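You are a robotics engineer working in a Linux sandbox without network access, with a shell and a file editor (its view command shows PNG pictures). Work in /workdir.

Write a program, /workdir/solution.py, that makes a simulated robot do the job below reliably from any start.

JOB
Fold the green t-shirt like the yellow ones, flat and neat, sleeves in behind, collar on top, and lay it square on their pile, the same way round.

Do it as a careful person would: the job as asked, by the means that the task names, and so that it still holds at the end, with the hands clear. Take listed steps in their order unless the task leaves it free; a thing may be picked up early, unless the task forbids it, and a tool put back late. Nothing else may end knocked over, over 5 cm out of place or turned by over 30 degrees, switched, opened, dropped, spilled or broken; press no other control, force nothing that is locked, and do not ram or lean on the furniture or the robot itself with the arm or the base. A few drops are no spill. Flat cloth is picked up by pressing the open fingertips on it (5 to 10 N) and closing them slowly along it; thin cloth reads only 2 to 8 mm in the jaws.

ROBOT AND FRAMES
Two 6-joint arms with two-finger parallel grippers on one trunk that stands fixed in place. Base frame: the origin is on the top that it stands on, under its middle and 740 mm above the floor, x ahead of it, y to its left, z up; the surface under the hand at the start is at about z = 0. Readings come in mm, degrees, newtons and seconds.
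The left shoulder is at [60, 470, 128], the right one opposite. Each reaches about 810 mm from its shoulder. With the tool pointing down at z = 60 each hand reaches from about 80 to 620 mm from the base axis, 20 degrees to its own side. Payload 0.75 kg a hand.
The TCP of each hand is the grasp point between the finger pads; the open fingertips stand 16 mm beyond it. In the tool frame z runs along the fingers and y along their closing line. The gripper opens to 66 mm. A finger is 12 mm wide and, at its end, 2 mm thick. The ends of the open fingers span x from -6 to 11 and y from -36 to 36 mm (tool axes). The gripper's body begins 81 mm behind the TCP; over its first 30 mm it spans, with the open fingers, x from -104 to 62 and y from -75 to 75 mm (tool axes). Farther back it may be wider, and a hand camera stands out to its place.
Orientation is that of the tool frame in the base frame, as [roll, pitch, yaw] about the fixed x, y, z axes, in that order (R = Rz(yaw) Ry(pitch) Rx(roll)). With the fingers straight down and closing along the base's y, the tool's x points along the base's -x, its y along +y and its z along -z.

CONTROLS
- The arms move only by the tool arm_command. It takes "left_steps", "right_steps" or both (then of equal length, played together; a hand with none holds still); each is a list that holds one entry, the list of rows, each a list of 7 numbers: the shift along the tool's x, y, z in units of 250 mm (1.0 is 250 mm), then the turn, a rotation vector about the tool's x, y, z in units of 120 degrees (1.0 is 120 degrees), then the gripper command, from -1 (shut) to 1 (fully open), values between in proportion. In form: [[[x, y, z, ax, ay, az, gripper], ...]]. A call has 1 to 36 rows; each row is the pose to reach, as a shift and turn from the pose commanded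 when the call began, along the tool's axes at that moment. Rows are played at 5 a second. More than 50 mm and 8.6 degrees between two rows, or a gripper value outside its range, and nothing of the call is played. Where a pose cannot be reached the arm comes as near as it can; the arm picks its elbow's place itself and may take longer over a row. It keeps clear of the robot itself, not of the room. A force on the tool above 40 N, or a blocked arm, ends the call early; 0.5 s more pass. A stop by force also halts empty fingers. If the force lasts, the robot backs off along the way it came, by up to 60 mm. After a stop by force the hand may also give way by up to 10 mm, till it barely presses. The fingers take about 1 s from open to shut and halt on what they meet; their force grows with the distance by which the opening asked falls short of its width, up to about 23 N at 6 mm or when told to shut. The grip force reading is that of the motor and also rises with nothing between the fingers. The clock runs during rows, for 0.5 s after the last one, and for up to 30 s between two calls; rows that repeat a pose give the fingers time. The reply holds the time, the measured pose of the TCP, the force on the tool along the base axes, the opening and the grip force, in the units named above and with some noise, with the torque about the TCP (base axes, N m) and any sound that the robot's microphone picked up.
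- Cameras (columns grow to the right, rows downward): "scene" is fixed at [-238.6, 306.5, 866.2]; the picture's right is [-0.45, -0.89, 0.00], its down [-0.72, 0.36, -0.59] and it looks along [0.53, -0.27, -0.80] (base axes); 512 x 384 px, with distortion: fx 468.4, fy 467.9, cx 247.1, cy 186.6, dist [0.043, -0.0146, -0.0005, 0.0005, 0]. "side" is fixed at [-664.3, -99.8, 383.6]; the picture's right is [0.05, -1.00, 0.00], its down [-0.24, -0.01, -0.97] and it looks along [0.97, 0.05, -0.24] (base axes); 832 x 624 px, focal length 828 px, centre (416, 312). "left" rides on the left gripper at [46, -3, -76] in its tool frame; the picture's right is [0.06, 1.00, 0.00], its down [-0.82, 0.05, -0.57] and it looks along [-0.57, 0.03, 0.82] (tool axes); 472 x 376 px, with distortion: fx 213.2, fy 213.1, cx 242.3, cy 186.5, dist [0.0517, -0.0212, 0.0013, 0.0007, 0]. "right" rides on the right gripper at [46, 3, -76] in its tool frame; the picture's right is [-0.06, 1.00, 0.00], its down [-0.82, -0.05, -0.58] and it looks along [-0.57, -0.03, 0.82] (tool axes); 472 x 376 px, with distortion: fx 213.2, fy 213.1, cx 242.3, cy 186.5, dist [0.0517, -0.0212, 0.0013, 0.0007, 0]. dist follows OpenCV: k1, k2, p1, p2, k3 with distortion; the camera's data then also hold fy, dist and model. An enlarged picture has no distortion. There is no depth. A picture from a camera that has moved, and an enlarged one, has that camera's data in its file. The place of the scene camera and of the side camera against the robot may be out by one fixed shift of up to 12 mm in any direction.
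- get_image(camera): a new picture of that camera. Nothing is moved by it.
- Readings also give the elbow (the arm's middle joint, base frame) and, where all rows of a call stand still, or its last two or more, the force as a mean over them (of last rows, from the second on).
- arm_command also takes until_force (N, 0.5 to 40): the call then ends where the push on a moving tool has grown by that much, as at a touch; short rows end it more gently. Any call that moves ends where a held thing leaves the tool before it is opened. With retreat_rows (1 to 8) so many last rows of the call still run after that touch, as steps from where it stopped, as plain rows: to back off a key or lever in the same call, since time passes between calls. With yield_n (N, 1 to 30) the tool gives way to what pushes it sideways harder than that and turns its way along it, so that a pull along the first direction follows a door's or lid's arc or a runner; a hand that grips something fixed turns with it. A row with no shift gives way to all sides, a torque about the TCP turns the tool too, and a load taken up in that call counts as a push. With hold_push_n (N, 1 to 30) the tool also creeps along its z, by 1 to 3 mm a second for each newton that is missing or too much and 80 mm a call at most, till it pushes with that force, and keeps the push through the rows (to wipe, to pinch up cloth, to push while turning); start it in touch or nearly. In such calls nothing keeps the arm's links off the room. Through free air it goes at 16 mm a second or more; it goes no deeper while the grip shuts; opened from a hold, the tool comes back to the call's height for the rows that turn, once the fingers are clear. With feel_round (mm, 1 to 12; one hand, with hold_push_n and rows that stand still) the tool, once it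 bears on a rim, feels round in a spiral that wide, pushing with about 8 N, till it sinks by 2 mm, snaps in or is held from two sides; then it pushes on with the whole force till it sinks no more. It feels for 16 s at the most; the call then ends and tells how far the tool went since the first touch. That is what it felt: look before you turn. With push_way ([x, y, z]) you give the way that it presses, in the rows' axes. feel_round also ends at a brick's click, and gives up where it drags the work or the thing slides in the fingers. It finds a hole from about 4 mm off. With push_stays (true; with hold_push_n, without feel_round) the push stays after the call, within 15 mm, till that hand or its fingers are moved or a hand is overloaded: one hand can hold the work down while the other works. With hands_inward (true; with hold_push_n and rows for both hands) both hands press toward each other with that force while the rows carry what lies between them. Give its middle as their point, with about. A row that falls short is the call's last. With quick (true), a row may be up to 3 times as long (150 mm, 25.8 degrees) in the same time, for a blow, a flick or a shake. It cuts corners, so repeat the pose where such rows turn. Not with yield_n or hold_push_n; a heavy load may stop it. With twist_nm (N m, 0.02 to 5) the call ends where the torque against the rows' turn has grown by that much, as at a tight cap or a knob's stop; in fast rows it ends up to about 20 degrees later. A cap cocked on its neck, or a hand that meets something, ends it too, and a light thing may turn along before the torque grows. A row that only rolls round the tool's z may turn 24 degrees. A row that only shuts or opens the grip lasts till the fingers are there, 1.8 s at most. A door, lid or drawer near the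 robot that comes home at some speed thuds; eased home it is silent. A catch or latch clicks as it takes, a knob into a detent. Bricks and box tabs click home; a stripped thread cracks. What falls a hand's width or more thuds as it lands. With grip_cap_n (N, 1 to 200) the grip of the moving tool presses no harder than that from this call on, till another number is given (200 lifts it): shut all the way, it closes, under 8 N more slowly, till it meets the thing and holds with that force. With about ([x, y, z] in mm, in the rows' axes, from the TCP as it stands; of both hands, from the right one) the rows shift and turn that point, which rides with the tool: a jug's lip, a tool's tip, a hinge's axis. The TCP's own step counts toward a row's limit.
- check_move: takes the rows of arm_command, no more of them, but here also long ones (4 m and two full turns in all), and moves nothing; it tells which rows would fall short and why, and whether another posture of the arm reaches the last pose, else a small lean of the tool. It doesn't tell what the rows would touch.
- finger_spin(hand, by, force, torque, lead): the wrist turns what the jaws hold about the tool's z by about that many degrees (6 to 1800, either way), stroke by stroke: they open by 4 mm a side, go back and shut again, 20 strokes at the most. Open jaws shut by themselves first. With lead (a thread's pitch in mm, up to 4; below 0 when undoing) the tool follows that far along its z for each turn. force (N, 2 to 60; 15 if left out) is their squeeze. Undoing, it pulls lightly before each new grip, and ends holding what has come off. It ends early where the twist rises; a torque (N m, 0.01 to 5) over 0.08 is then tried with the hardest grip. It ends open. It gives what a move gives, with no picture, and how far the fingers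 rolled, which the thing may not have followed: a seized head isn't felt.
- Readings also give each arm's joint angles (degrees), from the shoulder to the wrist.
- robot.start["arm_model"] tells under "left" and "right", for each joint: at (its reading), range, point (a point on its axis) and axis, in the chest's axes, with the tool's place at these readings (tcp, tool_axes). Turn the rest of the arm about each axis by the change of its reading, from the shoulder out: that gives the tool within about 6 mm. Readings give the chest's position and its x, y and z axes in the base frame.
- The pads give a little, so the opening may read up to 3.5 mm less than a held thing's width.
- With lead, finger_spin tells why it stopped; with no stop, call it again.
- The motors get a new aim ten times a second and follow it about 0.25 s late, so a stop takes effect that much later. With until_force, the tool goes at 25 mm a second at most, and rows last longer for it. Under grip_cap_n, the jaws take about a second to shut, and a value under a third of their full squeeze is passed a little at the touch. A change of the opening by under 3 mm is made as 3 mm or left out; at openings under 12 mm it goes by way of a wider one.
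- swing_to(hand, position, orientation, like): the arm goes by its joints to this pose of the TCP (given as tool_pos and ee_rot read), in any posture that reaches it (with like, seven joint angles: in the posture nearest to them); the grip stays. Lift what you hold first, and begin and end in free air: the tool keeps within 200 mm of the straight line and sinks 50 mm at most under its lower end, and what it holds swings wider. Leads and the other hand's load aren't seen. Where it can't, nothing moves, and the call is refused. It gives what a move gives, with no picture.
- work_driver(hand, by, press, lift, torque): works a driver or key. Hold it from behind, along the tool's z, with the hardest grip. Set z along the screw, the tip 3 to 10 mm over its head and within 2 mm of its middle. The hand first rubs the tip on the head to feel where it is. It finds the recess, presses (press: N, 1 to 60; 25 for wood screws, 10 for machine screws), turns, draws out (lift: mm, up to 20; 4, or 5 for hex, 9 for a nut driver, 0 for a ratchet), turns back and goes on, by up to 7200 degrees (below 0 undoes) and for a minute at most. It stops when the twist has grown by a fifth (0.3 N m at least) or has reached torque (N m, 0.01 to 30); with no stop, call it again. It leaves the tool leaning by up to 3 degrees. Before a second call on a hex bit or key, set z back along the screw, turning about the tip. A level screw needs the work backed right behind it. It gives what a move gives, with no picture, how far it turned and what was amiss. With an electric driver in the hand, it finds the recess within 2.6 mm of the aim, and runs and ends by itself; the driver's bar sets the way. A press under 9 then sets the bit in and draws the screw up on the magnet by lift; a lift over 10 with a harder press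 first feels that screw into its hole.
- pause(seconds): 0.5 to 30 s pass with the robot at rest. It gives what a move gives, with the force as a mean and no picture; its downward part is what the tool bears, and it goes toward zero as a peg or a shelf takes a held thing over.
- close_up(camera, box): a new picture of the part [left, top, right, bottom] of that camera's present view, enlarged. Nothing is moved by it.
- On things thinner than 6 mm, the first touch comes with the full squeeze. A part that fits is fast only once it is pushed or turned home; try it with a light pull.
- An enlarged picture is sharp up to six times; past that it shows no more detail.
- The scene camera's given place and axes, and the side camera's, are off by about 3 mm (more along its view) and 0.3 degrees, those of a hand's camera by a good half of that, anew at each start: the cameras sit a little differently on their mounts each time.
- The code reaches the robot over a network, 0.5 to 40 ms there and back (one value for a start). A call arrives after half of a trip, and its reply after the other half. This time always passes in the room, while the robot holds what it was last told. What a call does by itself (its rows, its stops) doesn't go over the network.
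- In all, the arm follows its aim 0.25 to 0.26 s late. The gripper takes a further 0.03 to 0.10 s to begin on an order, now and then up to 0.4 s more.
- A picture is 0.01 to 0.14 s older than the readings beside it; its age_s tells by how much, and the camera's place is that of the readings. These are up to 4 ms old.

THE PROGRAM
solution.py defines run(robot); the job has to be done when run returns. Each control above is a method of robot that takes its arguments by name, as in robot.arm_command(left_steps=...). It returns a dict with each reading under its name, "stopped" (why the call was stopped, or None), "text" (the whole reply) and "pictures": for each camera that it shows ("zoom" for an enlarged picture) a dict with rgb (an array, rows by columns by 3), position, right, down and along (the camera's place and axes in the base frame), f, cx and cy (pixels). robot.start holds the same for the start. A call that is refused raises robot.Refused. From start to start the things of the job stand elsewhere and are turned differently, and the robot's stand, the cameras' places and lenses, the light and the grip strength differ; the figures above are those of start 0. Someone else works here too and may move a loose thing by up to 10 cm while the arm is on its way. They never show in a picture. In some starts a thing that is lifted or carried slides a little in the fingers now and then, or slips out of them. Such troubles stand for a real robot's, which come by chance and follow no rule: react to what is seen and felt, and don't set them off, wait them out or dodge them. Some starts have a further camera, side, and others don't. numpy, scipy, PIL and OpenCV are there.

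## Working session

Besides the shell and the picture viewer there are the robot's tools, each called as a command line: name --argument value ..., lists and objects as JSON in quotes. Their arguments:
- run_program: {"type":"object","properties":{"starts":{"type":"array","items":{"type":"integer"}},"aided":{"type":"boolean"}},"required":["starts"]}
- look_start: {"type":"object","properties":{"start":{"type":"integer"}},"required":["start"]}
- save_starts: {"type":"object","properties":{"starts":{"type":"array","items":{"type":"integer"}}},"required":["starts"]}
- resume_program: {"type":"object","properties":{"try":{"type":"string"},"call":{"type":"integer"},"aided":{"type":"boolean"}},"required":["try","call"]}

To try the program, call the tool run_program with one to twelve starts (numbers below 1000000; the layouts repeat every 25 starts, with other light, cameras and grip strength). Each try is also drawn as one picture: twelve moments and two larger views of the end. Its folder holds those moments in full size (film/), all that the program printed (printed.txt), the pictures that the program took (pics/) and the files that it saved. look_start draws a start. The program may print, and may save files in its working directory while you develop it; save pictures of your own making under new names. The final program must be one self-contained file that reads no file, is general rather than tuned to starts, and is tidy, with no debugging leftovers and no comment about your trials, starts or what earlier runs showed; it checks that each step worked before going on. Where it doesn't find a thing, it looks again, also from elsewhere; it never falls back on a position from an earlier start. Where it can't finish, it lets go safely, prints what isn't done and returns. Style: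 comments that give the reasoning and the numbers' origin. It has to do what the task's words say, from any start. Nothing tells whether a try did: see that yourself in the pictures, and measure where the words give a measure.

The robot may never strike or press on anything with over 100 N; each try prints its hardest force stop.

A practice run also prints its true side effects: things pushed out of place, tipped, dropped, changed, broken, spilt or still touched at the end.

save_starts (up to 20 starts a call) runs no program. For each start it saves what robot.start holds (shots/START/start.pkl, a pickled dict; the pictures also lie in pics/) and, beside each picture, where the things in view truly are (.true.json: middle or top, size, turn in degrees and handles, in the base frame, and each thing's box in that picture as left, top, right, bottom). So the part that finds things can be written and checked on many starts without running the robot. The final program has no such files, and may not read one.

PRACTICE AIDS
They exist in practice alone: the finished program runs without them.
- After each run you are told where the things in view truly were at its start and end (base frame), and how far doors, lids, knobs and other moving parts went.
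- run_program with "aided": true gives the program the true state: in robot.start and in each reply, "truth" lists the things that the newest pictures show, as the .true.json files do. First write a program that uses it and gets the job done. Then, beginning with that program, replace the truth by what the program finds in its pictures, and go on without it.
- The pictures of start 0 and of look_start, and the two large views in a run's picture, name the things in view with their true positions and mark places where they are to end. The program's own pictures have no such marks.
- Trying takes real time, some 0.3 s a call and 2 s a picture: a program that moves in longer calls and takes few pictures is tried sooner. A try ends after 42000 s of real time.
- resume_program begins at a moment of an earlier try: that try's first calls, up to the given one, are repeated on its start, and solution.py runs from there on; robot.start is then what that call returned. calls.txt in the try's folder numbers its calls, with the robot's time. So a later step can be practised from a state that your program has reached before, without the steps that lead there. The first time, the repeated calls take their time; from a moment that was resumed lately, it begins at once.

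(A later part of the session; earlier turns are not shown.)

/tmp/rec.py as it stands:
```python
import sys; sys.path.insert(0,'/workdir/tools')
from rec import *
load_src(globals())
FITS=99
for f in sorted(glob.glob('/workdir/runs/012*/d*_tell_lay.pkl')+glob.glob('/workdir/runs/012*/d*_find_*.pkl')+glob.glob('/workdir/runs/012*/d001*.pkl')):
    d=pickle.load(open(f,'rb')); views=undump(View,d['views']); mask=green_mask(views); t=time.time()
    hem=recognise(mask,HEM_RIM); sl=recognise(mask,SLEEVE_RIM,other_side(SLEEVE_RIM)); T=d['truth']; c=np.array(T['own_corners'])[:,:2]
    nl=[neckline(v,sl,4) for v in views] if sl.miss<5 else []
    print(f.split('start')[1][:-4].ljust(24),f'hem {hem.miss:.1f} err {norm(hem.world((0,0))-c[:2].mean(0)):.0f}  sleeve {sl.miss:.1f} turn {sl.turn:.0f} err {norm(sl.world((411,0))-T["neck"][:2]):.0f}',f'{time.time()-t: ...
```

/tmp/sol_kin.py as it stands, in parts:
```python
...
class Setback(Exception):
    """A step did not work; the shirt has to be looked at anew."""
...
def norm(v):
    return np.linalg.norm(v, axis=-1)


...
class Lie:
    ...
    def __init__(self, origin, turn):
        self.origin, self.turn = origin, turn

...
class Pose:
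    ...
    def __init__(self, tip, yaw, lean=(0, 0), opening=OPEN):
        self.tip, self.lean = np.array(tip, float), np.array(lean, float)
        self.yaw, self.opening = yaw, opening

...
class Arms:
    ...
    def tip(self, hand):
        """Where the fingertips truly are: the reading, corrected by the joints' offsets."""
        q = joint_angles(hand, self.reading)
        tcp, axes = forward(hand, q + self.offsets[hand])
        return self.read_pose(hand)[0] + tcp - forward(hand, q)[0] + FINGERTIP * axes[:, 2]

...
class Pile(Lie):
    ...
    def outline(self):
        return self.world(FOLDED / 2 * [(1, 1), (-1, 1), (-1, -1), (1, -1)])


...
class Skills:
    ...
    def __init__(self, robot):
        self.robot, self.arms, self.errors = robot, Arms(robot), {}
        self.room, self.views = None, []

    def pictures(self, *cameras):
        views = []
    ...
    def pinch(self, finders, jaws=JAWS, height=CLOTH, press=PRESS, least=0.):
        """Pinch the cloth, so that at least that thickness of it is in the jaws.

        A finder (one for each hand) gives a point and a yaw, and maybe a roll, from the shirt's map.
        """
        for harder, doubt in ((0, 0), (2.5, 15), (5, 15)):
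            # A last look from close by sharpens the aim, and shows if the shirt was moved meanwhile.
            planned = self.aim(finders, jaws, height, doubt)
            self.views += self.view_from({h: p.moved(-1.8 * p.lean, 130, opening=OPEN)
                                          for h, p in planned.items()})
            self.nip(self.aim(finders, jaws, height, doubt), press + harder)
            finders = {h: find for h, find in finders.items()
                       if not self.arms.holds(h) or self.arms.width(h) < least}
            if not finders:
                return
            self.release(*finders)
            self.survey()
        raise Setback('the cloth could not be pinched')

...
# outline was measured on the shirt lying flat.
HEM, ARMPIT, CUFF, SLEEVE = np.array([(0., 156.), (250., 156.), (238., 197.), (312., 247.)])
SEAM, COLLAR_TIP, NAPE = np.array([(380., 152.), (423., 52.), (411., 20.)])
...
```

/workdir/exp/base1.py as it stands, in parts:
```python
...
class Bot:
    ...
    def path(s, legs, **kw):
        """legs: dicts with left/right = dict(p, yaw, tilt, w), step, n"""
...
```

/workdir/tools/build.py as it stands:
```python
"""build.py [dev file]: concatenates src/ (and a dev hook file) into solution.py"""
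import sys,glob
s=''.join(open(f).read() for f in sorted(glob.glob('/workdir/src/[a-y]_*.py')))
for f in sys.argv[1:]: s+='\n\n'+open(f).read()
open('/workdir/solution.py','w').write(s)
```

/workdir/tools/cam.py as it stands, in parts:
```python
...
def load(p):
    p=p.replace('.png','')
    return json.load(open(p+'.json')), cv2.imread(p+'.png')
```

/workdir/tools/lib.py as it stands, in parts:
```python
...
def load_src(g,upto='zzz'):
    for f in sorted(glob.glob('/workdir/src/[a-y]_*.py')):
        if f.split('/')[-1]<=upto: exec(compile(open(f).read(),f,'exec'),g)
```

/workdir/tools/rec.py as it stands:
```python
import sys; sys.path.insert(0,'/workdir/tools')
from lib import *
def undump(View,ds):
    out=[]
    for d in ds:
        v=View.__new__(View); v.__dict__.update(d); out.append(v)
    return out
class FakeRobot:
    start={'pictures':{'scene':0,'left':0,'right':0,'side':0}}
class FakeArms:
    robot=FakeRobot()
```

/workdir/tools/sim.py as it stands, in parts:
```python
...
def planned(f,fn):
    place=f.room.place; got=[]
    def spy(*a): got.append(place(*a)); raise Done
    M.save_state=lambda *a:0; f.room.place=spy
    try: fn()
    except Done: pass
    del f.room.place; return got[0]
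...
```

```bash
cd /workdir; cat src/b_kin.py src/d_view.py
```

```text
# ---------------------------------------------------------------- kinematics
# Lengths and joint ranges are those of robot.start["arm_model"]. The upper arm is bent, so the
# line from shoulder to elbow leans 11.3 degrees more than the shoulder joint reads.
SHOULDER = {h: np.array([60., 470. * SIDE[h], 128.]) for h in HANDS}
UPPER_ARM, FOREARM, HAND, CRANK = 305.9, 300., 200., 11.3
# The elbow is kept 20 degrees short of straight, where the arm would crawl.
JOINT_MIN = np.array([-175, -104, 22, -175, -105, -175])
JOINT_MAX = np.array([175, 70, 178, 175, 126, 175])
OPEN, FINGERTIP = 66., 16.    # full opening; how far the fingertips stand beyond the TCP


def rot_y(degrees):
    c, s = unit(degrees)
    return np.array([[c, 0, s], [0, 1, 0], [-s, 0, c]])


def rot_z(degrees):
    c, s = unit(degrees)
    return np.array([[c, -s, 0], [s, c, 0], [0, 0, 1]])


def forward(hand, q):
    """TCP and tool axes (as columns) at the joint angles q."""
    base = rot_z(q[0])
    fore = base @ rot_y(q[1] + q[2])
    axes = fore @ rot_z(q[3]) @ rot_y(q[4]) @ rot_z(q[5])
    elbow = SHOULDER[hand] + UPPER_ARM * (base @ rot_y(q[1] + CRANK))[:, 2]
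    return elbow + FOREARM * fore[:, 2] + HAND * axes[:, 2], axes


def inverse(hand, pos, axes):
    """Joint angles (elbow up) for a pose of the TCP, or None where it is out of reach."""
    wrist = pos - HAND * axes[:, 2] - SHOULDER[hand]
    out = np.hypot(wrist[0], wrist[1])
    span = np.hypot(out, wrist[2])
    if not 60 < span < UPPER_ARM + FOREARM:
        return None
    at_shoulder = np.arccos((UPPER_ARM ** 2 + span ** 2 - FOREARM ** 2) / (2 * UPPER_ARM * span))
    at_elbow = np.arccos((UPPER_ARM ** 2 + FOREARM ** 2 - span ** 2) / (2 * UPPER_ARM * FOREARM))
    q0 = heading(wrist)
    q1 = np.degrees(np.arctan2(out, wrist[2]) - at_shoulder) - CRANK
    q2 = 180 - np.degrees(at_elbow) + CRANK
    rest = (rot_z(q0) @ rot_y(q1 + q2)).T @ axes
    q3 = wrap(heading(rest[:2, 2]), 180)
    rest = rot_z(q3).T @ rest
    return np.array([q0, q1, q2, q3, heading(rest[[2, 0], 2]), heading(rest[1, [1, 0]])])


def wrist_too_straight(q):
    """With the tool in line with the forearm the wrist would have to spin round, so it stays 12 degrees bent."""
    along_forearm, across = unit(q[4])
    return heading((along_forearm, across * unit(q[3])[0])) < 12


def in_reach(q):
    """Whether these joint angles keep 2 degrees off the stops, with the wrist bent."""
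    return min((q - JOINT_MIN).min(), (JOINT_MAX - q).min()) > 2 and not wrist_too_straight(q)


def joint_angles(hand, reading):
    """The six moving joints as forward() counts them; the left arm's rolls read mirrored."""
    q = np.array(reading[hand + '_joint angles'], float)[[0, 1, 3, 4, 5, 6]]
    q[[0, 3, 5]] *= -SIDE[hand]
    return q


def azimuth(hand, pos):
    return heading(np.subtract(pos[:2], SHOULDER[hand][:2]))


def turned(axes, rotvec_degrees):
    return cv2.Rodrigues(np.radians(np.float64(rotvec_degrees)))[0] @ axes


def tool_axes(yaw, lean=(0, 0)):
    """Fingers down and closing across the heading yaw, then leant by so many degrees to x and y."""
    return turned(rot_z(yaw) @ rot_y(180), (lean[1], -lean[0], 0))

# ------------------------------------------------------------------- cameras
class View:
    """One picture and the place of its camera."""

    def __init__(self, camera, picture, reading):
        self.camera, self.rgb = camera, picture['rgb']
        self.focal = np.array([picture['f'], picture.get('fy') or picture['f']], float)
        self.centre = np.array([picture['cx'], picture['cy']], float)
        self.dist = np.array(np.zeros(5) if picture.get('dist') is None else picture['dist'], float)
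        self.given = (np.array(picture['position'], float),
                      np.array([picture[k] for k in ('right', 'down', 'along')], float).T)
        self.pos, self.axes = self.given
        self.clear = np.ones(self.rgb.shape[:2], np.uint8)
        if camera in HANDS:
            self.joints = joint_angles(camera, reading)
            tcp, tool = forward(camera, self.joints)
            self.mount = tool.T @ (self.pos - tcp), tool.T @ self.axes
            self.hide_fingers(reading[camera + '_gripper_width'])

    def hide_fingers(self, opening):
        """Blank the hand's own fingers: two wedges from the fingertips to the picture's rim."""
        rows, cols = self.clear.shape
        offset, axes = self.mount
        for side in (-1, 1):
            tip = (np.array([0, side * (opening / 2 - 7), 16]) - offset) @ axes
            u, v = tip[:2] / tip[2] * self.focal + self.centre - (0, 26)
            inner = u + side * 0.3 * (rows - v) * (opening > 15)
            wedge = [(u, v), (u + side * cols, v + 10), (u + side * cols, rows), (inner, rows)]
            cv2.fillPoly(self.clear, [np.int32(wedge)], 0)

    def correct(self, error):
        """Place the camera by its error: turn (3), shift (3) and the arm's joint offsets (6)."""
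        pos, axes = self.given
        if self.camera in HANDS:
            tcp, tool = forward(self.camera, self.joints + error[6:])
            pos, axes = tcp + tool @ self.mount[0], tool @ self.mount[1]
        self.pos = pos + axes @ error[3:6]
        self.axes = axes @ turned(np.eye(3), error[:3])

    def pixels(self, points):
        """Where points show in the picture; far outside it for those that are not in view."""
        p = ((points - self.pos) @ self.axes).astype(np.float32)
        depth = np.maximum(p[..., 2], 1)
        x, y = p[..., 0] / depth, p[..., 1] / depth
        r2 = np.minimum(x * x + y * y, 9)
        k1, k2, p1, p2, k3 = self.dist.astype(np.float32)
        gain = 1 + r2 * (k1 + r2 * (k2 + r2 * k3))
        uv = np.stack([x * gain + 2 * p1 * x * y + p2 * (r2 + 2 * x * x),
                       y * gain + 2 * p2 * x * y + p1 * (r2 + 2 * y * y)], -1)
        uv = (uv * self.focal + self.centre).astype(np.float32)
        uv[(p[..., 2] < 1) | (r2 > 2.6)] = -1000    # beyond the corners the lens model folds back
        return uv

    def rays(self, uv):
        """Unit rays through pixels, in the camera's own axes."""
        matrix = np.array([[self.focal[0], 0, self.centre[0]],
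                           [0, self.focal[1], self.centre[1]], [0, 0, 1]])
        xy = cv2.undistortPoints(np.float64(uv).reshape(-1, 1, 2), matrix, self.dist).reshape(-1, 2)
        ray = np.c_[xy, np.ones(len(xy))]
        return ray / norm(ray)[:, None]

    def sample(self, points):
        """The colours at a grid of points, and which of these points are in the clear picture."""
        uv = self.pixels(points)
        rgb = cv2.remap(self.rgb, uv, None, cv2.INTER_LINEAR, borderMode=cv2.BORDER_REPLICATE)
        return rgb.astype(np.float32), cv2.remap(self.clear, uv, None, cv2.INTER_NEAREST) > 0


def plane(xs, ys, zs):
    """A grid of points; one of the three coordinates is a single number."""
    return np.stack(np.meshgrid(xs, ys, zs, indexing='ij'), -1).squeeze().astype(np.float32)


def landmarks(view, grid):
    """SIFT features of a view that is first flattened on a plane, so that all views look alike."""
    rgb, seen = view.sample(grid)
    seen = cv2.erode(np.uint8(seen & (rgb.max(-1) > 40)), np.ones((7, 7), np.uint8))
    # Blue shows wood grain and mortar best; the logarithm evens out the cameras' brightness.
    grey = np.uint8(np.clip(70 * np.log(rgb @ np.float32([.15, .3, .75]) + 10) - 140, 0, 255))
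    keys, looks = cv2.SIFT_create(600, contrastThreshold=0.008).detectAndCompute(grey, seen)
    if len(keys) < 3:
        return None
    spots = np.float32([k.pt for k in keys])[:, None]
    points = cv2.remap(grid, spots, None, cv2.INTER_LINEAR)[:, 0]
    return points, view.rays(view.pixels(points)), looks


def matches(views, grid, gate):
    """Pairs of like features at most gate apart on the plane: view, view, ray, ray in each row."""
    marks = [(i, m) for i, m in enumerate(landmarks(v, grid) for v in views) if m]
    found = [np.zeros((0, 8))]
    for n, (i, (points_i, rays_i, looks_i)) in enumerate(marks):
        for j, (points_j, rays_j, looks_j) in marks[:n]:
            unlike = (looks_i ** 2).sum(1)[:, None] + (looks_j ** 2).sum(1) - 2 * looks_i @ looks_j.T
            apart = (points_i ** 2).sum(1)[:, None] + (points_j ** 2).sum(1) - 2 * points_i @ points_j.T
            unlike[apart > gate ** 2] = 1e6
            best = unlike.argmin(1)
            first, second = np.partition(unlike, 1, axis=1)[:, :2].T
            # Lowe's ratio test (0.7, squared), and each must be the other's best match.
            ok = (first < 0.5 * second) & (first < 220 ** 2)
            ok &= unlike.argmin(0)[best] == np.arange(len(best))
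            found.append(np.c_[np.tile((i, j), (ok.sum(), 1)), rays_i[ok], rays_j[best[ok]]])
    return np.vstack(found)


def calibrate(views, wall):
    """Find each camera's error (see View.correct) by making all views agree with each other.

    The hands' cameras are turned by degrees against their readings, which is centimetres on the
    table. A constant offset in each joint explains that, and it tells where the fingers truly are.
    """
    cameras = sorted({v.camera for v in views})
    # Spreads to be expected: mounts as the robot's data give them, joints as far as they are off.
    hand = [.2] * 3 + [1.5] * 3 + [1.2, .7, .7, 3, 3, 4]
    fixed = [.25] * 3 + [5.] * 3
    spreads = [hand if c in HANDS else fixed for c in cameras]
    cuts, spread = np.cumsum([len(s) for s in spreads]), np.r_[np.concatenate(spreads), 30.]

    def apply(x):
        errors = dict(zip(cameras, np.split(x, cuts)))
        for view in views:
            view.correct(errors[view.camera])
        return errors

    def misfit(x, pairs, on_wall):
        """How far, as an angle in hand-camera pixels, the two rays of each pair miss each other."""
        apply(x)
        pos, axes = np.array([v.pos for v in views]), np.array([v.axes for v in views])
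        i, j = pairs[:, :2].astype(int).T
        a = np.einsum('nij,nj->ni', axes[i], pairs[:, 2:5])
        b = np.einsum('nij,nj->ni', axes[j], pairs[:, 5:8])
        base = pos[j] - pos[i]
        skew = (base * np.cross(a, b)).sum(1) / np.sqrt(
            (np.cross(base, a) ** 2 + np.cross(base, b) ** 2).sum(1) + 1)
        # Features on the wall must also meet in its plane; those on the table may be at any height.
        far_a = (wall + x[-1] - pos[i, 0]) / np.maximum(a[:, 0], .05)
        far_b = (wall + x[-1] - pos[j, 0]) / np.maximum(b[:, 0], .05)
        gap = (a * far_a[:, None] - b * far_b[:, None] - base)[:, 1:]
        gap *= (2 * np.clip(np.minimum(a[:, 0], b[:, 0]), .3, 1) / (far_a + far_b))[:, None]
        return 213 * np.where(on_wall[:, None], gap, np.c_[skew, 0 * skew])

    x = np.zeros(len(spread))
    # A second round on the corrected views needs only a narrow gate, which keeps like bricks apart.
    for gate, scales in ((110, (20, 20, 10, 10, 5, 5, 3, 3, 2, 2)), (25, (3, 2, 1.5, 1.5, 1, 1))):
        apply(x)
        across = np.arange(-800, 800, 2.5)
        behind = matches(views, plane(wall + x[-1], across, np.arange(0, 600, 2.5)), gate)
        below = matches(views, plane(np.arange(-200, wall, 2.5), across, 10), gate + 15)
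        pairs = np.vstack([behind, below])
        on_wall = np.arange(len(pairs)) < len(behind)
        for scale in scales:    # Gauss-Newton; false matches lose weight as the scale narrows
            miss = misfit(x, pairs, on_wall)
            slope = np.stack([(misfit(x + step, pairs, on_wall) - miss).ravel() / 1e-3
                              for step in 1e-3 * np.eye(len(x))], 1)
            weight = np.repeat((1 + (norm(miss) / scale) ** 2) ** -2, 2) / max(scale, 1.5) ** 2
            x -= np.linalg.solve(slope.T @ (slope * weight[:, None]) + np.diag(spread ** -2),
                                 slope.T @ (weight * miss.ravel()) + x / spread ** 2)
    agreeing = int((norm(misfit(x, pairs, on_wall)) < 1).sum())
    return apply(x), agreeing
```

```bash
cd /workdir; python3 tools/build.py; sed -n '/^# -* the job/,$p' solution.py | sed -n '1,175p'; python3 - <<'EOF'
import ast,collections
t=ast.parse(open('/workdir/solution.py').read())
used=collections.Counter(n.id for n in ast.walk(t) if isinstance(n,ast.Name) and isinstance(n.ctx,ast.Load))+collections.Counter(n.attr for n in ast.walk(t) if isinstance(n,ast.Attribute) and isinstance(n.ctx,ast.Load))
defs={n.name for n in ast.walk(t) if isinstance(n,(ast.FunctionDef,ast.ClassDef))}|{n.id for n in ast.walk(t) if isinstance(n,ast.Name) and isinstance(n.ctx,ast.Store)}|{n.attr for n in ast.walk(t) if isinstance(n,ast.Attribute) and isinstance(n.ctx,ast.Store)}
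print('unused',[d for d in defs if not used[d]])
import builtins
args={a.arg for n in ast.walk(t) if isinstance(n,ast.arguments) for a in n.args+n.kwonlyargs+[x for x in(n.vararg,n.kwarg) if x]}
print('undefined',{n.id for n in ast.walk(t) if isinstance(n,ast.Name)}-defs-args-set(dir(builtins)))
EOF
```

```text
# ------------------------------------------------------------------- the job
# This cloth is limp: whatever lies outside the line between the two hands flops over, and a fold
# that hangs free swings open. So each hold lays open what the next one needs: one corner, two far
# corners, the sleeves, the waist. The last hold folds both sides in, right on top of the pile.
HIGH = 545.       # the shirt hangs free from any of its points
STRETCH = 12.     # friction keeps two hands about this much closer than they are told to be
SLACK = 14.       # each hand's way inward that takes the stretch out of the cloth, friction included
DIAGONAL = norm(SLEEVE - HEM * MIRROR) - 2 * INSET + STRETCH
CREASE = COLLAR_TIP[0] - FOLDED[0]    # folded here, the shirt is as long as the yellow ones
WAIST = CREASE + 15.                  # where to pinch for that; the fold's round takes up the rest
SIDE_FOLD = 100.  # half the yellow shirts' width, and the round
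DOUBLED = 8.      # thickness of the shirt folded in half
ALL_PLIES = 4.5   # jaws read about 6 mm on both halves, and under 4 mm on the upper one alone
# The hands' way over the pile for the side folds, in legs of (left b, right b, height above its top).
# The right sleeve's tip hangs 320 mm below the fingertips and lands first; the crease's end, 230 mm
# below them, lands near the right edge. The crease is a stiff tube that would buckle, so the right
# hand goes on until its end lies flat. Then the hands turn back and lay the middle on the right
# side; the left side, hanging behind, slips under on its own. At the end the crest of the left
# fold stands 20 mm beyond the fingertips.
SIDES_WAY = [[(117, 107, 398)], [(102, 79, 355)], [(42, 18, 301), (-18, -45, 247)],
             [(-48, -85, 215), (-78, -140, 168)], [(-58, -100, 155), (-23, -43, 115), (17, 15, 73), (79, 85, 24)]]
# Where the packet stands up until it is smoothed outward, and that stroke: at the kink in the
# crease, along the right fold, over the right sleeve, and at the pleat that the left hand made.
PATS = [((-92, -63), (-5, -12)), ((-25, -63), (0, -6)), ((40, -45), (0, 0)), ((68, 73), (0, 8))]
NEAT, STRAY = 22., 14.    # the 25 and 15 mm that are allowed, less what the cameras may be off by
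PATIENCE = 600.           # seconds after which no new attempt is begun; one takes about 200


def waist_edge(mask, hem, side):
    """The point at the waist of a side's edge, or None if that edge does not lie open up to there."""
    # The cloth shears easily, so each side is measured from its own end of the hem.
    across = np.arange(-120., 121, 10)
    corner = np.polyval(np.polyfit(across, np.clip(ends(mask, hem, across)[0], -25, 25), 1), side * HEM[1])
    widths = side * edges(mask, hem, corner + np.arange(WAIST - 70, WAIST + 1, 10))[side > 0]
    if abs(widths - HEM[1]).max() > 28:
        return None
    return np.array([corner + WAIST, side * np.median(widths[-3:])])


def crease(mask, half, b):
    """a of the half fold, so far left of the shirt's middle."""
    return np.median(ends(mask, half, b + np.arange(-20, 21, 10))[0])


class Folder(Skills):
    """The steps of the job. Each ends in a state that it or the next one checks, or raises Setback."""

    def __init__(self, robot):
        super().__init__(robot)
        self.tried = []    # corners of the shirt as it now lies, by which it was taken to no avail

    def take_hold(self):
        """Pinch the shirt from above if it lies on the pile, or else at a corner; gives the hand that has it."""
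        pile, inner = self.room.pile, self.room.to_pile < -25

        def amid(mask):
            inside = signed_distance(mask & inner)
            demand(inside.min() < -10, 'the shirt no longer lies on the pile')
            return spots(inside == inside.min())[0], pile.turn

        if green_mask(self.views, pile.top + THICK)[inner].mean() < .3:
            return self.take_corner()
        hand = max(HANDS, key=lambda h: self.room.access(h, pile.origin[None])[0])
        self.rest(OTHER[hand])
        self.pinch({hand: amid}, height=pile.top + THICK)
        return hand

    def take_corner(self):
        """Pinch the untried corner that sticks out farthest; gives the hand that has it."""
        mask = largest(green_mask(self.views))
        outline, middle = outline_of(mask), spots(mask).mean(0)
        within = {h: self.room.access(h, outline) > -15 for h in HANDS}
        out = norm(outline - middle) * (within[L] | within[R])
        corners = cv2.approxPolyDP(cv2.convexHull(np.float32(outline)), 12, True)[:, 0]
        out[norm(outline[:, None] - corners).min(1) > 25] *= .5
        for point in self.tried:
            out[norm(outline - point) < 60] *= .1
        while out.any():
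            hand, corner = L if within[L][out.argmax()] else R, outline[out.argmax()]
            with contextlib.suppress(Blocked):
                self.tried.append(corner)
                self.rest(OTHER[hand])
                self.pinch({hand: corner_toward(heading(corner - middle), corner, 35)})
                return hand
            out[norm(outline - corner) < 50] = 0
        raise Setback('the shirt is out of reach')

    def hoist(self, hand, xy):
        """Let the shirt hang from one hand above this point."""
        tip = self.arms.pose[hand].tip
        self.guide({hand: at(tip, 130)}, {hand: np.maximum(tip, (170, -np.inf, 330))}, {hand: at(xy, HIGH)}, step=48)

    def swap_hands(self, half):
        """Give a sleeve to the other hand by way of the table: laid out anew, the shirt shows its other face."""
        self.pinch({R: sleeve_tip(half, -1)})
        lie = self.room.place(np.array([(-260, -120), (20, -60), (20, 60), (-260, 120)]),
                              [(h, (0, 0), REACH - 40) for h in HANDS] + [(R, (-150, 0), 590)], range(45, 136, 15))
        self.hoist(R, lie.world((-150, 0)))
        self.guide({R: at(lie.world((-150, 0)), 150)}, {R: at(lie.origin, 15)}, step=35)
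        self.release(R)
        self.survey()
        self.pinch({L: corner_toward(lie.turn, lie.origin, 60)})
        return L

    def trail(self, hand):
        """Let the shirt hang from one hand, then draw its lowest end out on the table."""
        lie = self.room.place(np.array([(-40, -70), (220, -70), (220, 70), (-40, 70)]),
                              [(hand, (0, 0), 590), (OTHER[hand], (0, 0), REACH), (hand, (330, 0), REACH)],
                              SIDE[hand] * np.arange(90, 151, 15))
        self.hoist(hand, lie.world((-20, 0)))
        self.guide({hand: at(lie.world((330, 0)), 260)}, step=35)
        return lie

    def take_far_corners(self, hand):
        """From a hold with one hand to two far-apart corners in both.

        Wherever a shirt is held, a corner hangs lowest; from a corner, it is an opposite one.
        """
        for _ in range(3):
            lie = self.trail(hand)
            self.survey()
            # To the scene camera, the part that still hangs would seem to lie beyond the lowest end.
            self.views = [view for view in self.views if view.camera in HANDS]
            self.views += self.look_at(OTHER[hand], lie.origin)
            self.pinch({OTHER[hand]: corner_toward(lie.turn + 180, lie.origin, 260)})
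            # A dragged cloth that rises to a hand is longer than its span by 0.7 of that rise.
            held = self.arms.pose[hand].tip
            if norm((held - self.arms.pose[OTHER[hand]].tip)[:2]) + .7 * held[2] > DIAGONAL - 60:
                return
            self.guide({hand: at(held, 60)})
            self.release(hand)
            self.rest(hand)
            hand = OTHER[hand]
        raise Setback('no two corners of the shirt were found')

    def lay(self, span, start, end, depth, outline, visits, headings):
        """Let the shirt hang that deep between the hands, and lay it down as they go from start to end.

        These count along the frame of outline (its left half) and visits; see Room.place.
        """
        first, last = ({h: np.array([a, SIDE[h] * span / 2]) for h in HANDS} for a in (start, end))
        visits = visits + [(h, last[h], LONG_REACH) for h in HANDS]
        lie = self.room.place(np.vstack([outline, other_side(np.array(outline))]), visits, headings, first)
        self.carry({h: at(lie.world(first[h]), depth + 45) for h in HANDS})
        self.guide({h: at(lie.world(last[h]), 15) for h in HANDS}, step=35)
        return lie

    def lay_by_corners(self, outline, visits):
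        """Lay the shirt down by two far-apart corners and let go; gives the points where they lie."""
        lie = self.lay(DIAGONAL, -405, 0, 340, outline, visits, range(-30, 31, 5))
        # Cloth that is let go taut snaps back and rumples, so the hands give way first.
        span = norm(self.arms.tip(L) - self.arms.tip(R)) - 2 * SLACK
        corners = {h: lie.world((0, SIDE[h] * span / 2)) for h in HANDS}
        self.guide({h: at(corners[h], 15) for h in HANDS})
        self.release(*HANDS)
        return list(corners.values())

    def shake_out(self, hand):
        """Begin anew from a hold with one hand.

        Laid down by two far corners, the shirt lies doubled, with its shoulders or its hem open.
        """
        self.take_far_corners(hand)
        visits = [(h, (-300, 100 * SIDE[h]), REACH) for h in HANDS]    # where the free sleeve comes to lie
        self.tried = self.lay_by_corners([(10, 250), (-230, 170), (-335, 130)], visits)

    def lay_by_sleeves(self, neck):
        """From the sleeves' tips the body hangs smooth, so hem and waist come to lie open."""
        facing = 1 if unit(neck.turn)[0] > 0 else -1
        self.pinch({h: sleeve_tip(neck, facing * SIDE[h]) for h in HANDS})
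        visits = [(h, (WAIST - SLEEVE[0], SIDE[h] * (HEM[1] - INSET)), REACH) for h in HANDS]
        self.lay_by_corners([(10, 250), (-70, 200), (-80, 165), (-315, 165)], visits)

    def fold_in_half(self, hem):
        """Lift the shirt by both edges at its waist, and lay it down with the lower half behind."""
unused ['ARMPIT', '_', 'run']
undefined {'itertools', 'cv2', 'optimize', 'contextlib', 'np', 'setback', 'ndimage', 'special', 'refusal', 'Rot'}
```

```bash
cd /workdir; cat > /tmp/edit30.py <<'EOF'
def sub(path, old, new):
    s = open(path).read(); assert s.count(old) == 1, (path, old, s.count(old)); open(path, 'w').write(s.replace(old, new))
A, G, H, J = ('src/' + n for n in ('c_arms.py', 'g_skills.py', 'h_shirt.py', 'i_job.py'))
sub(J, '''    def __init__(self, robot):
        super().__init__(robot)
        self.tried = []    # corners of the shirt as it now lies, by which it was taken to no avail

''', '')
sub(J, "                self.tried.append(corner)\n", "")
sub(G, '''        self.room, self.views = None, []
''', '''        self.room, self.views = None, []
        self.tried = []    # points of the shirt as it now lies, at which it was taken to no avail
''')
sub(G, '''        raise Setback('the cloth could not be pinched')''', '''        self.tried += [planned[h].tip[:2] for h in finders]
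        raise Setback('the cloth could not be pinched')''')
sub(J, "stands 20 mm beyond", "stands 15 mm beyond")
sub(H, "HEM, ARMPIT, CUFF, SLEEVE = np.array([(0., 156.), (250., 156.), (238., 197.), (312., 247.)])", "HEM, CUFF, SLEEVE = np.array([(0., 156.), (238., 197.), (312., 247.)])")
sub(J, '''        out[norm(outline[:, None] - corners).min(1) > 25] *= .5
''', '''        out[norm(outline[:, None] - corners).min(1) > 25] *= .5    # an edge will do if no corner is left
''')
EOF
python3 /tmp/edit30.py; echo "ARMPIT = np.array([250., 156.])" >> dev/hooks.py; python3 tools/build.py dev/hooks.py; cp solution.py /tmp/sol_kin.py; python3 tools/build.py; awk 'length>120' solution.py; grep -n "ARMPIT" solution.py; bash tools/kin_all.sh 2 2 9 14 15 21; rm -rf /tmp/src_029; cp -r src /tmp/src_029; md5sum solution.py
```

```text
9: The shirt lies folded on the pile.
9: 9 2 robot s 182 real 46 extent on pile [-114.  -93.] [113.  93.] neck [101.  20.] hems [[74.0, 32.0], [74.0, -32.0]]
14: The shirt lies folded on the pile.
14: 14 2 robot s 181 real 47 extent on pile [-114.  -93.] [113.  93.] neck [101.  20.] hems [[74.0, 32.0], [74.0, -32.0]]
15: The shirt lies folded on the pile.
15: 15 2 robot s 201 real 48 extent on pile [-114.  -93.] [113.  93.] neck [101.  20.] hems [[74.0, 32.0], [74.0, -32.0]]
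21: The shirt lies folded on the pile.
21: 21 2 robot s 183 real 47 extent on pile [-114.  -93.] [113.  93.] neck [101.  20.] hems [[74.0, 32.0], [74.0, -32.0]]
47420171078d1c49cfa665ddf03ea8fc  solution.py
```

run_program --starts '[1000,1004,1009,1010,1011,1013,1014,1015,1017,1018,1020,1021]' --aided false

```text
start 1000: the program ran to its end; ended at 250 s after 153 calls; force stops 0; side effects: none; picture: runs/029_start1000/film.png
truly, at the start (base frame, mm): green t-shirt middle [41.0, 243.0, 22.0], its own corners (two of the hem, then the upper outer ends) [[71.0, 196.0, 3.0], [35.0, 246.0, 2.0], [98.0, 284.0, 1.0], [-67.0, 184.0, 2.0]], the middle of its top edge [0.0, 284.0, 2.0], 22% lying open; shallow washing basket middle [400.0, 520.0, 35.0], turned -90.0 degrees; folded yellow t-shirt middle [108.0, -197.0, 31.0], turned -91.0 degrees; folded yellow t-shirt middle [106.0, -195.0, 10.0], turned -94.0 degrees
truly, at the end (base frame, mm): green t-shirt middle [101.0, -196.0, 54.0], its own corners (two of the hem, then the upper outer ends) [[192.0, -161.0, 43.0], [182.0, -190.0, 43.0], [127.0, -162.0, 42.0], [111.0, -227.0, 56.0]], the middle of its top edge [215.0, -198.0, 43.0], 29% lying open; shallow washing basket middle [400.0, 520.0, 35.0], turned -90.0 degrees; folded yellow t-shirt middle [108.0, -197.0, 31.0], turned -91.0 degrees; folded yellow t-shirt middle [106.0, -195.0, 10.0], turned -94.0 degrees
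The shirt lies folded on the pile.

start 1004: the program ran to its end; ended at 244 s after 149 calls; force stops 0; side effects: none; picture: runs/029_start1004/film.png
truly, at the start (base frame, mm): green t-shirt middle [171.0, 125.0, 22.0], its own corners (two of the hem, then the upper outer ends) [[184.0, 71.0, 3.0], [166.0, 130.0, 2.0], [238.0, 145.0, 1.0], [50.0, 104.0, 2.0]], the middle of its top edge [146.0, 176.0, 2.0], 22% lying open; shallow washing basket middle [450.0, 420.0, 35.0], turned -90.0 degrees
truly, at the end (base frame, mm): green t-shirt middle [57.0, -192.0, 54.0], its own corners (two of the hem, then the upper outer ends) [[108.0, -121.0, 51.0], [144.0, -164.0, 43.0], [81.0, -145.0, 45.0], [74.0, -216.0, 63.0]], the middle of its top edge [164.0, -162.0, 46.0], 28% lying open; shallow washing basket middle [450.0, 420.0, 35.0], turned -90.0 degrees
The shirt lies folded on the pile.

start 1009: the program ran to its end; ended at 760 s after 467 calls; force stops 0; side effects: none; picture: runs/029_start1009/film.png
truly, at the start (base frame, mm): green t-shirt middle [164.0, 206.0, 22.0], its own corners (two of the hem, then the upper outer ends) [[165.0, 150.0, 3.0], [160.0, 212.0, 2.0], [234.0, 211.0, 1.0], [41.0, 211.0, 2.0]], the middle of its top edge [150.0, 262.0, 2.0], 22% lying open; shallow washing basket middle [450.0, 520.0, 35.0], turned -90.0 degrees; folded yellow t-shirt middle [166.0, -239.0, 31.0], turned -94.0 degrees; folded yellow t-shirt middle [164.0, -239.0, 10.0], turned -97.0 degrees
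truly, at the end (base frame, mm): green t-shirt middle [169.0, -233.0, 55.0], its own corners (two of the hem, then the upper outer ends) [[269.0, -179.0, 46.0], [251.0, -267.0, 47.0], [255.0, -227.0, 44.0], [160.0, -263.0, 63.0]], the middle of its top edge [274.0, -242.0, 43.0], 28% lying open; folded yellow t-shirt middle [166.0, -238.0, 31.0], turned -94.0 degrees; shallow washing basket middle [450.0, 520.0, 35.0], turned -90.0 degrees; folded yellow t-shirt middle [164.0, -239.0, 10.0], turned -97.0 degrees
Setback: the packet's edges are off those of the pile.
Setback: the left hand cannot reach [ 360. -244.    0.].
The shirt lies folded on the pile.

start 1010: the program ran to its end; ended at 353 s after 212 calls; force stops 1, the hardest at 49 N; side effects: none; picture: runs/029_start1010/film.png
truly, at the start (base frame, mm): green t-shirt middle [134.0, 182.0, 22.0], its own corners (two of the hem, then the upper outer ends) [[175.0, 145.0, 3.0], [127.0, 183.0, 2.0], [177.0, 237.0, 1.0], [47.0, 95.0, 2.0]], the middle of its top edge [83.0, 209.0, 2.0], 21% lying open; shallow washing basket middle [500.0, 470.0, 35.0], turned -90.0 degrees; folded yellow t-shirt middle [197.0, -137.0, 31.0], turned -81.0 degrees; folded yellow t-shirt middle [197.0, -128.0, 10.0], turned -84.0 degrees
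truly, at the end (base frame, mm): green t-shirt middle [195.0, -133.0, 54.0], its own corners (two of the hem, then the upper outer ends) [[274.0, -67.0, 50.0], [279.0, -111.0, 44.0], [242.0, -100.0, 46.0], [195.0, -162.0, 62.0]], the middle of its top edge [309.0, -123.0, 42.0], 29% lying open; shallow washing basket middle [500.0, 470.0, 35.0], turned -90.0 degrees; folded yellow t-shirt middle [197.0, -137.0, 31.0], turned -81.0 degrees; folded yellow t-shirt middle [197.0, -128.0, 10.0], turned -84.0 degrees
Setback: the left hand cannot reach [ 63. 452. 366.].
Setback: a hand fell short of its aim.
The shirt lies folded on the pile.

start 1011: the program ran to its end; ended at 245 s after 149 calls; force stops 0; side effects: none; picture: runs/029_start1011/film.png
truly, at the start (base frame, mm): green t-shirt middle [219.0, 147.0, 22.0], its own corners (two of the hem, then the upper outer ends) [[229.0, 93.0, 3.0], [215.0, 153.0, 2.0], [287.0, 164.0, 1.0], [97.0, 133.0, 2.0]], the middle of its top edge [197.0, 200.0, 2.0], 22% lying open; shallow washing basket middle [500.0, 420.0, 35.0], turned -90.0 degrees; folded yellow t-shirt middle [153.0, -191.0, 31.0], turned -72.0 degrees; folded yellow t-shirt middle [152.0, -184.0, 10.0], turned -75.0 degrees
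truly, at the end (base frame, mm): green t-shirt middle [154.0, -188.0, 53.0], its own corners (two of the hem, then the upper outer ends) [[219.0, -142.0, 43.0], [242.0, -166.0, 43.0], [174.0, -145.0, 43.0], [167.0, -215.0, 52.0]], the middle of its top edge [265.0, -150.0, 42.0], 30% lying open; shallow washing basket middle [500.0, 420.0, 35.0], turned -90.0 degrees; folded yellow t-shirt middle [153.0, -191.0, 31.0], turned -72.0 degrees; folded yellow t-shirt middle [152.0, -184.0, 10.0], turned -75.0 degrees
The shirt lies folded on the pile.

start 1013: the program ran to its end; ended at 240 s after 148 calls; force stops 0; side effects: none; picture: runs/029_start1013/film.png
truly, at the start (base frame, mm): green t-shirt middle [221.0, 47.0, 22.0], its own corners (two of the hem, then the upper outer ends) [[238.0, -6.0, 3.0], [216.0, 52.0, 2.0], [287.0, 71.0, 1.0], [102.0, 19.0, 2.0]], the middle of its top edge [193.0, 97.0, 2.0], 22% lying open; folded yellow t-shirt middle [196.0, -228.0, 31.0], turned -75.0 degrees; folded yellow t-shirt middle [195.0, -219.0, 10.0], turned -77.0 degrees; shallow washing basket middle [500.0, 370.0, 35.0], turned -90.0 degrees
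truly, at the end (base frame, mm): green t-shirt middle [195.0, -225.0, 53.0], its own corners (two of the hem, then the upper outer ends) [[254.0, -160.0, 48.0], [255.0, -192.0, 47.0], [227.0, -166.0, 47.0], [214.0, -249.0, 51.0]], the middle of its top edge [310.0, -190.0, 38.0], 31% lying open; shallow washing basket middle [500.0, 370.0, 35.0], turned -90.0 degrees; folded yellow t-shirt middle [196.0, -228.0, 31.0], turned -75.0 degrees; folded yellow t-shirt middle [195.0, -219.0, 10.0], turned -77.0 degrees
The shirt lies folded on the pile.

start 1014: the program ran to its end; ended at 658 s after 421 calls; force stops 0; side effects: none; picture: runs/029_start1014/film.png
truly, at the start (base frame, mm): green t-shirt middle [124.0, 218.0, 22.0], its own corners (two of the hem, then the upper outer ends) [[154.0, 171.0, 3.0], [118.0, 221.0, 2.0], [181.0, 259.0, 1.0], [16.0, 159.0, 2.0]], the middle of its top edge [83.0, 259.0, 2.0], 22% lying open; shallow washing basket middle [500.0, 470.0, 35.0], turned -90.0 degrees; folded yellow t-shirt middle [205.0, -200.0, 31.0], turned -90.0 degrees; folded yellow t-shirt middle [204.0, -198.0, 10.0], turned -93.0 degrees
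truly, at the end (base frame, mm): green t-shirt middle [460.0, 49.0, 5.0], its own corners (two of the hem, then the upper outer ends) [[635.0, 276.0, 11.0], [374.0, 94.0, 9.0], [483.0, -206.0, 19.0], [308.0, 213.0, 1.0]], the middle of its top edge [318.0, -38.0, 2.0], 66% lying open; shallow washing basket middle [500.0, 470.0, 35.0], turned -90.0 degrees; folded yellow t-shirt middle [205.0, -200.0, 31.0], turned -90.0 degrees; folded yellow t-shirt middle [204.0, -198.0, 10.0], turned -93.0 degrees
Setback: stopped in row 1 (right hand): the held thing left the tool; the commanded pose is now the measured one.
Setback: the collar did not come to lie open.
Setback: neither the hem nor the shoulders came to lie open.
Setback: the halves do not lie square on each other.
Setback: neither the hem nor the shoulders came to lie open.
Setback: the waist does not lie open.
Setback: neither the hem nor the shoulders came to lie open.
Not done: the shirt is not neatly folded and stacked, for neither the hem nor the shoulders came to lie open.

start 1015: the program ran to its end; ended at 265 s after 161 calls; force stops 0; side effects: none; picture: runs/029_start1015/film.png
truly, at the start (base frame, mm): green t-shirt middle [143.0, 202.0, 22.0], its own corners (two of the hem, then the upper outer ends) [[184.0, 165.0, 3.0], [136.0, 203.0, 2.0], [186.0, 257.0, 1.0], [55.0, 115.0, 2.0]], the middle of its top edge [92.0, 229.0, 2.0], 21% lying open; folded yellow t-shirt middle [101.0, -222.0, 31.0], turned -91.0 degrees; shallow washing basket middle [500.0, 470.0, 35.0], turned -90.0 degrees; folded yellow t-shirt middle [99.0, -220.0, 10.0], turned -94.0 degrees
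truly, at the end (base frame, mm): green t-shirt middle [99.0, -220.0, 54.0], its own corners (two of the hem, then the upper outer ends) [[163.0, -205.0, 43.0], [198.0, -258.0, 43.0], [128.0, -207.0, 42.0], [116.0, -255.0, 56.0]], the middle of its top edge [219.0, -219.0, 42.0], 29% lying open; shallow washing basket middle [500.0, 470.0, 35.0], turned -90.0 degrees; folded yellow t-shirt middle [101.0, -222.0, 31.0], turned -91.0 degrees; folded yellow t-shirt middle [99.0, -220.0, 10.0], turned -94.0 degrees
The shirt lies folded on the pile.

start 1017: the program ran to its end; ended at 270 s after 165 calls; force stops 0; side effects: none; picture: runs/029_start1017/film.png
truly, at the start (base frame, mm): green t-shirt middle [164.0, 207.0, 22.0], its own corners (two of the hem, then the upper outer ends) [[193.0, 160.0, 3.0], [158.0, 210.0, 2.0], [222.0, 247.0, 1.0], [55.0, 150.0, 2.0]], the middle of its top edge [124.0, 248.0, 2.0], 22% lying open; shallow washing basket middle [450.0, 520.0, 35.0], turned -90.0 degrees; folded yellow t-shirt middle [94.0, -188.0, 31.0], turned -73.0 degrees
truly, at the end (base frame, mm): green t-shirt middle [90.0, -190.0, 54.0], its own corners (two of the hem, then the upper outer ends) [[164.0, -156.0, 43.0], [178.0, -203.0, 44.0], [109.0, -143.0, 43.0], [108.0, -204.0, 54.0]], the middle of its top edge [204.0, -164.0, 43.0], 29% lying open; shallow washing basket middle [450.0, 520.0, 35.0], turned -90.0 degrees; folded yellow t-shirt middle [94.0, -188.0, 31.0], turned -73.0 degrees
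The shirt lies folded on the pile.

start 1018: the program ran to its end; ended at 519 s after 317 calls; force stops 0; side effects: none; picture: runs/029_start1018/film.png
truly, at the start (base frame, mm): green t-shirt middle [205.0, 216.0, 22.0], its own corners (two of the hem, then the upper outer ends) [[233.0, 168.0, 3.0], [199.0, 219.0, 2.0], [263.0, 255.0, 1.0], [95.0, 161.0, 2.0]], the middle of its top edge [165.0, 258.0, 2.0], 22% lying open; folded yellow t-shirt middle [206.0, -258.0, 31.0], turned -96.0 degrees; folded yellow t-shirt middle [204.0, -260.0, 10.0], turned -99.0 degrees; shallow washing basket middle [500.0, 470.0, 35.0], turned -90.0 degrees
truly, at the end (base frame, mm): green t-shirt middle [210.0, -255.0, 53.0], its own corners (two of the hem, then the upper outer ends) [[291.0, -215.0, 44.0], [308.0, -270.0, 43.0], [277.0, -223.0, 43.0], [179.0, -222.0, 49.0]], the middle of its top edge [325.0, -262.0, 47.0], 30% lying open; folded yellow t-shirt middle [206.0, -258.0, 31.0], turned -96.0 degrees; shallow washing basket middle [500.0, 470.0, 35.0], turned -90.0 degrees; folded yellow t-shirt middle [204.0, -260.0, 10.0], turned -99.0 degrees
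Setback: no two corners of the shirt were found.
The shirt lies folded on the pile.

start 1020: the program ran to its end; ended at 268 s after 160 calls; force stops 0; side effects: none; picture: runs/029_start1020/film.png
truly, at the start (base frame, mm): green t-shirt middle [178.0, 128.0, 22.0], its own corners (two of the hem, then the upper outer ends) [[208.0, 81.0, 3.0], [172.0, 131.0, 2.0], [235.0, 169.0, 1.0], [70.0, 69.0, 2.0]], the middle of its top edge [137.0, 169.0, 2.0], 22% lying open; shallow washing basket middle [450.0, 420.0, 35.0], turned -90.0 degrees; folded yellow t-shirt middle [150.0, -204.0, 31.0], turned -62.0 degrees; folded yellow t-shirt middle [146.0, -205.0, 10.0], turned -64.0 degrees
truly, at the end (base frame, mm): green t-shirt middle [141.0, -199.0, 54.0], its own corners (two of the hem, then the upper outer ends) [[204.0, -143.0, 47.0], [221.0, -165.0, 43.0], [148.0, -164.0, 42.0], [174.0, -221.0, 63.0]], the middle of its top edge [236.0, -146.0, 44.0], 28% lying open; shallow washing basket middle [450.0, 420.0, 35.0], turned -90.0 degrees; folded yellow t-shirt middle [150.0, -204.0, 31.0], turned -62.0 degrees; folded yellow t-shirt middle [146.0, -205.0, 10.0], turned -64.0 degrees
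The shirt lies folded on the pile.

start 1021: the program ran to its end; ended at 266 s after 165 calls; force stops 0; side effects: none; picture: runs/029_start1021/film.png
truly, at the start (base frame, mm): green t-shirt middle [83.0, 192.0, 22.0], its own corners (two of the hem, then the upper outer ends) [[116.0, 147.0, 3.0], [76.0, 195.0, 2.0], [137.0, 236.0, 1.0], [-21.0, 125.0, 2.0]], the middle of its top edge [39.0, 230.0, 2.0], 22% lying open; shallow washing basket middle [450.0, 470.0, 35.0], turned -90.0 degrees; folded yellow t-shirt middle [116.0, -195.0, 31.0], turned -88.0 degrees; folded yellow t-shirt middle [114.0, -191.0, 10.0], turned -91.0 degrees
truly, at the end (base frame, mm): green t-shirt middle [108.0, -193.0, 53.0], its own corners (two of the hem, then the upper outer ends) [[200.0, -152.0, 48.0], [182.0, -217.0, 47.0], [161.0, -154.0, 43.0], [117.0, -222.0, 52.0]], the middle of its top edge [223.0, -194.0, 43.0], 29% lying open; shallow washing basket middle [450.0, 470.0, 35.0], turned -90.0 degrees; folded yellow t-shirt middle [116.0, -195.0, 31.0], turned -88.0 degrees; folded yellow t-shirt middle [114.0, -191.0, 10.0], turned -91.0 degrees
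The shirt lies folded on the pile.
```

```bash
cd /workdir; cat tools/lib.py; cat tools/packets.py; ls runs/029_start1000/ runs/029_start1000/pics | tr '\n' ' ' | cut -c1-2500; python3 - <<'EOF'
import pickle,numpy as np,sys
sys.path.insert(0,'/workdir/tools')
from rec import *
load_src(globals())
for run in ('801','802','803'):
    d=pickle.load(open(f'/workdir/runs/028_start{run}/d002_look_over.pkl','rb'))
    for v in d['views']:
        if 'mount' in v: print(run,v['camera'],np.round(v['mount'][0],1),np.round(v['mount'][1].ravel(),3))
EOF
```

```text
import sys,glob,pickle,time; sys.path.insert(0,'/workdir/tools')
def load_src(g,upto='zzz'):
    for f in sorted(glob.glob('/workdir/src/[a-y]_*.py')):
        if f.split('/')[-1]<=upto: exec(compile(open(f).read(),f,'exec'),g)
"""packets.py RUN: the first look at each packet, in the true pile's frame"""
import sys; sys.path.insert(0,'/workdir/tools')
from top import *
import re
ims=[]
for run in sorted(glob.glob(f'/workdir/runs/{sys.argv[1]}_start*')):
    fs=sorted(glob.glob(run+'/d*.pkl')); i=[k for k,f in enumerate(fs) if 'take_fold_line' in f]
    if not i: continue
    fs=[f for f in fs[i[0]+1:] if 'flaws' in f or 'look_over' in f]
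    if not fs: continue
    d=pickle.load(open(fs[0],'rb')); p=d['pile']; views=[v for v in undump(View,d['views']) if v.camera in HANDS]; h=wrap(p['yaw']+90); c=np.array(p['centre'][:2])
    ax=np.arange(168,-168,-.7); g=plane(ax,ax,58); g[...,:2]=placed(g[...,:2],c,h); tot=0;W=1e-30
    for v in views:
        rgb,seen=v.sample(g); ray=g-np.float32(v.pos); f2=(ray*ray).sum(-1); w=seen*np.float64(ray[...,2]**4/f2**3*1e5)**6; tot=tot+w[...,None]*rgb; W=W+w
    im=np.uint8(np.clip(tot/W[...,None]*1.25,0,255))[...,::-1].copy()
    for m,col in((0,(0,0,255)),(25,(255,255,255))): cv2.rectangle(im,(int((168-94.5-m)/.7),int((168-114.5-m)/.7)),(int((168+94.5+m)/.7),int((168+114.5+m)/.7)),col,1)
    t=d['truth']; C=placed(np.array(t['corners'])[:,:2]-c,0,-h); cv2.polylines(im,[np.int32((168-C[:,::-1])/.7)],True,(255,0,0),1)
    cv2.putText(im,f"{run[-3:]} top {t['top_z']:.0f}",(8,24),0,.7,(255,255,255),2); ims.append(im); print(run[-3:],C.round().tolist(),'neck',placed(np.array(t['neck'][:2])-c,0,-h).round())
cv2.imwrite('/workdir/view/sheet.jpg',montage(ims,4,(480,480)))
runs/029_start1000/: calls.txt film film.png pics printed.txt solution.py  runs/029_start1000/pics: 000_left.json 000_left.png 000_right.json 000_right.png 000_scene.json 000_scene.png 000_side.json 000_side.png 002_left.json 002_left.png 003_right.json 003_right.png 005_left.json 005_left.png 006_right.json 006_right.png 009_left.json 009_left.png 010_right.json 010_right.png 012_left.json 012_left.png 013_right.json 013_right.png 016_left.json 016_left.png 017_right.json 017_right.png 019_left.json 019_left.png 020_right.json 020_right.png 022_left.json 022_left.png 023_right.json 023_right.png 026_left.json 026_left.png 027_right.json 027_right.png 028_scene.json 028_scene.png 031_scene.json 031_scene.png 032_left.json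 032_left.png 033_right.json 033_right.png 035_left.json 035_left.png 036_right.json 036_right.png 040_left.json 040_left.png 042_left.json 042_left.png 050_scene.json 050_scene.png 051_right.json 051_right.png 053_right.json 053_right.png 055_right.json 055_right.png 058_right.json 058_right.png 070_scene.json 070_scene.png 071_left.json 071_left.png 072_right.json 072_right.png 074_left.json 074_left.png 075_right.json 075_right.png 079_left.json 079_left.png 082_left.json 082_left.png 083_right.json 083_right.png 095_scene.json 095_scene.png 096_left.json 096_left.png 097_right.json 097_right.png 099_left.json 099_left.png 100_right.json 100_right.png 103_left.json 103_left.png 106_left.json 106_left.png 107_right.json 107_right.png 116_scene.json 116_scene.png 117_left.json 117_left.png 118_right.json 118_right.png 120_left.json 120_left.png 121_right.json 121_right.png 124_left.json 124_left.png 126_left.json 126_left.png 130_right.json 130_right.png 131_zoom.json 131_zoom.png 133_right.json 133_right.png 135_right.json 135_right.png 138_scene.json 138_scene.png 140_left.json 140_left.png 141_right.json 141_right.png 174_right.json 174_right.png 176_right.json 176_right.png 178_scene.json 178_scene.png 
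801 left [ 46.7  -3.2 -75.7] [ 0.062 -0.816 -0.575  0.998  0.05   0.036 -0.001 -0.576  0.818]
801 right [ 46.5   2.6 -76.7] [-0.06  -0.817 -0.573  0.998 -0.049 -0.035  0.    -0.574  0.819]
801 left [ 47.1  -3.  -75.8] [ 0.061 -0.816 -0.575  0.998  0.049  0.036 -0.001 -0.576  0.817]
801 right [ 46.1   2.9 -76.7] [-0.06  -0.817 -0.574  0.998 -0.049 -0.035  0.    -0.575  0.818]
801 left [ 47.   -3.1 -76.1] [ 0.061 -0.815 -0.576  0.998  0.05   0.035  0.    -0.577  0.817]
802 left [ 46.6  -3.1 -75.8] [ 0.06  -0.815 -0.576  0.998  0.049  0.035  0.    -0.577  0.817]
802 right [ 46.9   2.6 -77.1] [-0.058 -0.817 -0.573  0.998 -0.046 -0.035  0.002 -0.574  0.819]
802 left [ 47.3  -3.1 -76.3] [ 0.061 -0.815 -0.576  0.998  0.049  0.036 -0.001 -0.577  0.817]
802 right [ 47.2   2.6 -77.3] [-0.061 -0.817 -0.573  0.998 -0.05  -0.035  0.    -0.574  0.819]
802 left [ 47.1  -2.6 -76.3] [ 0.061 -0.815 -0.576  0.998  0.051  0.035  0.001 -0.577  0.816]
803 left [ 46.1  -2.9 -75.7] [ 0.062 -0.817 -0.574  0.998  0.05   0.036 -0.001 -0.575  0.818]
803 right [ 46.1   3.8 -76.9] [-0.059 -0.816 -0.575  0.998 -0.048 -0.035  0.001 -0.576  0.817]
803 left [ 46.2  -3.4 -75.8] [ 0.06  -0.816 -0.575  0.998  0.049  0.035 -0.    -0.576  0.817]
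803 right [ 45.7   3.7 -76.7] [-0.059 -0.816 -0.576  0.998 -0.049 -0.034 -0.001 -0.576  0.817]
803 left [ 46.3  -2.8 -75.5] [ 0.062 -0.817 -0.574  0.998  0.051  0.036 -0.001 -0.575  0.818]
```

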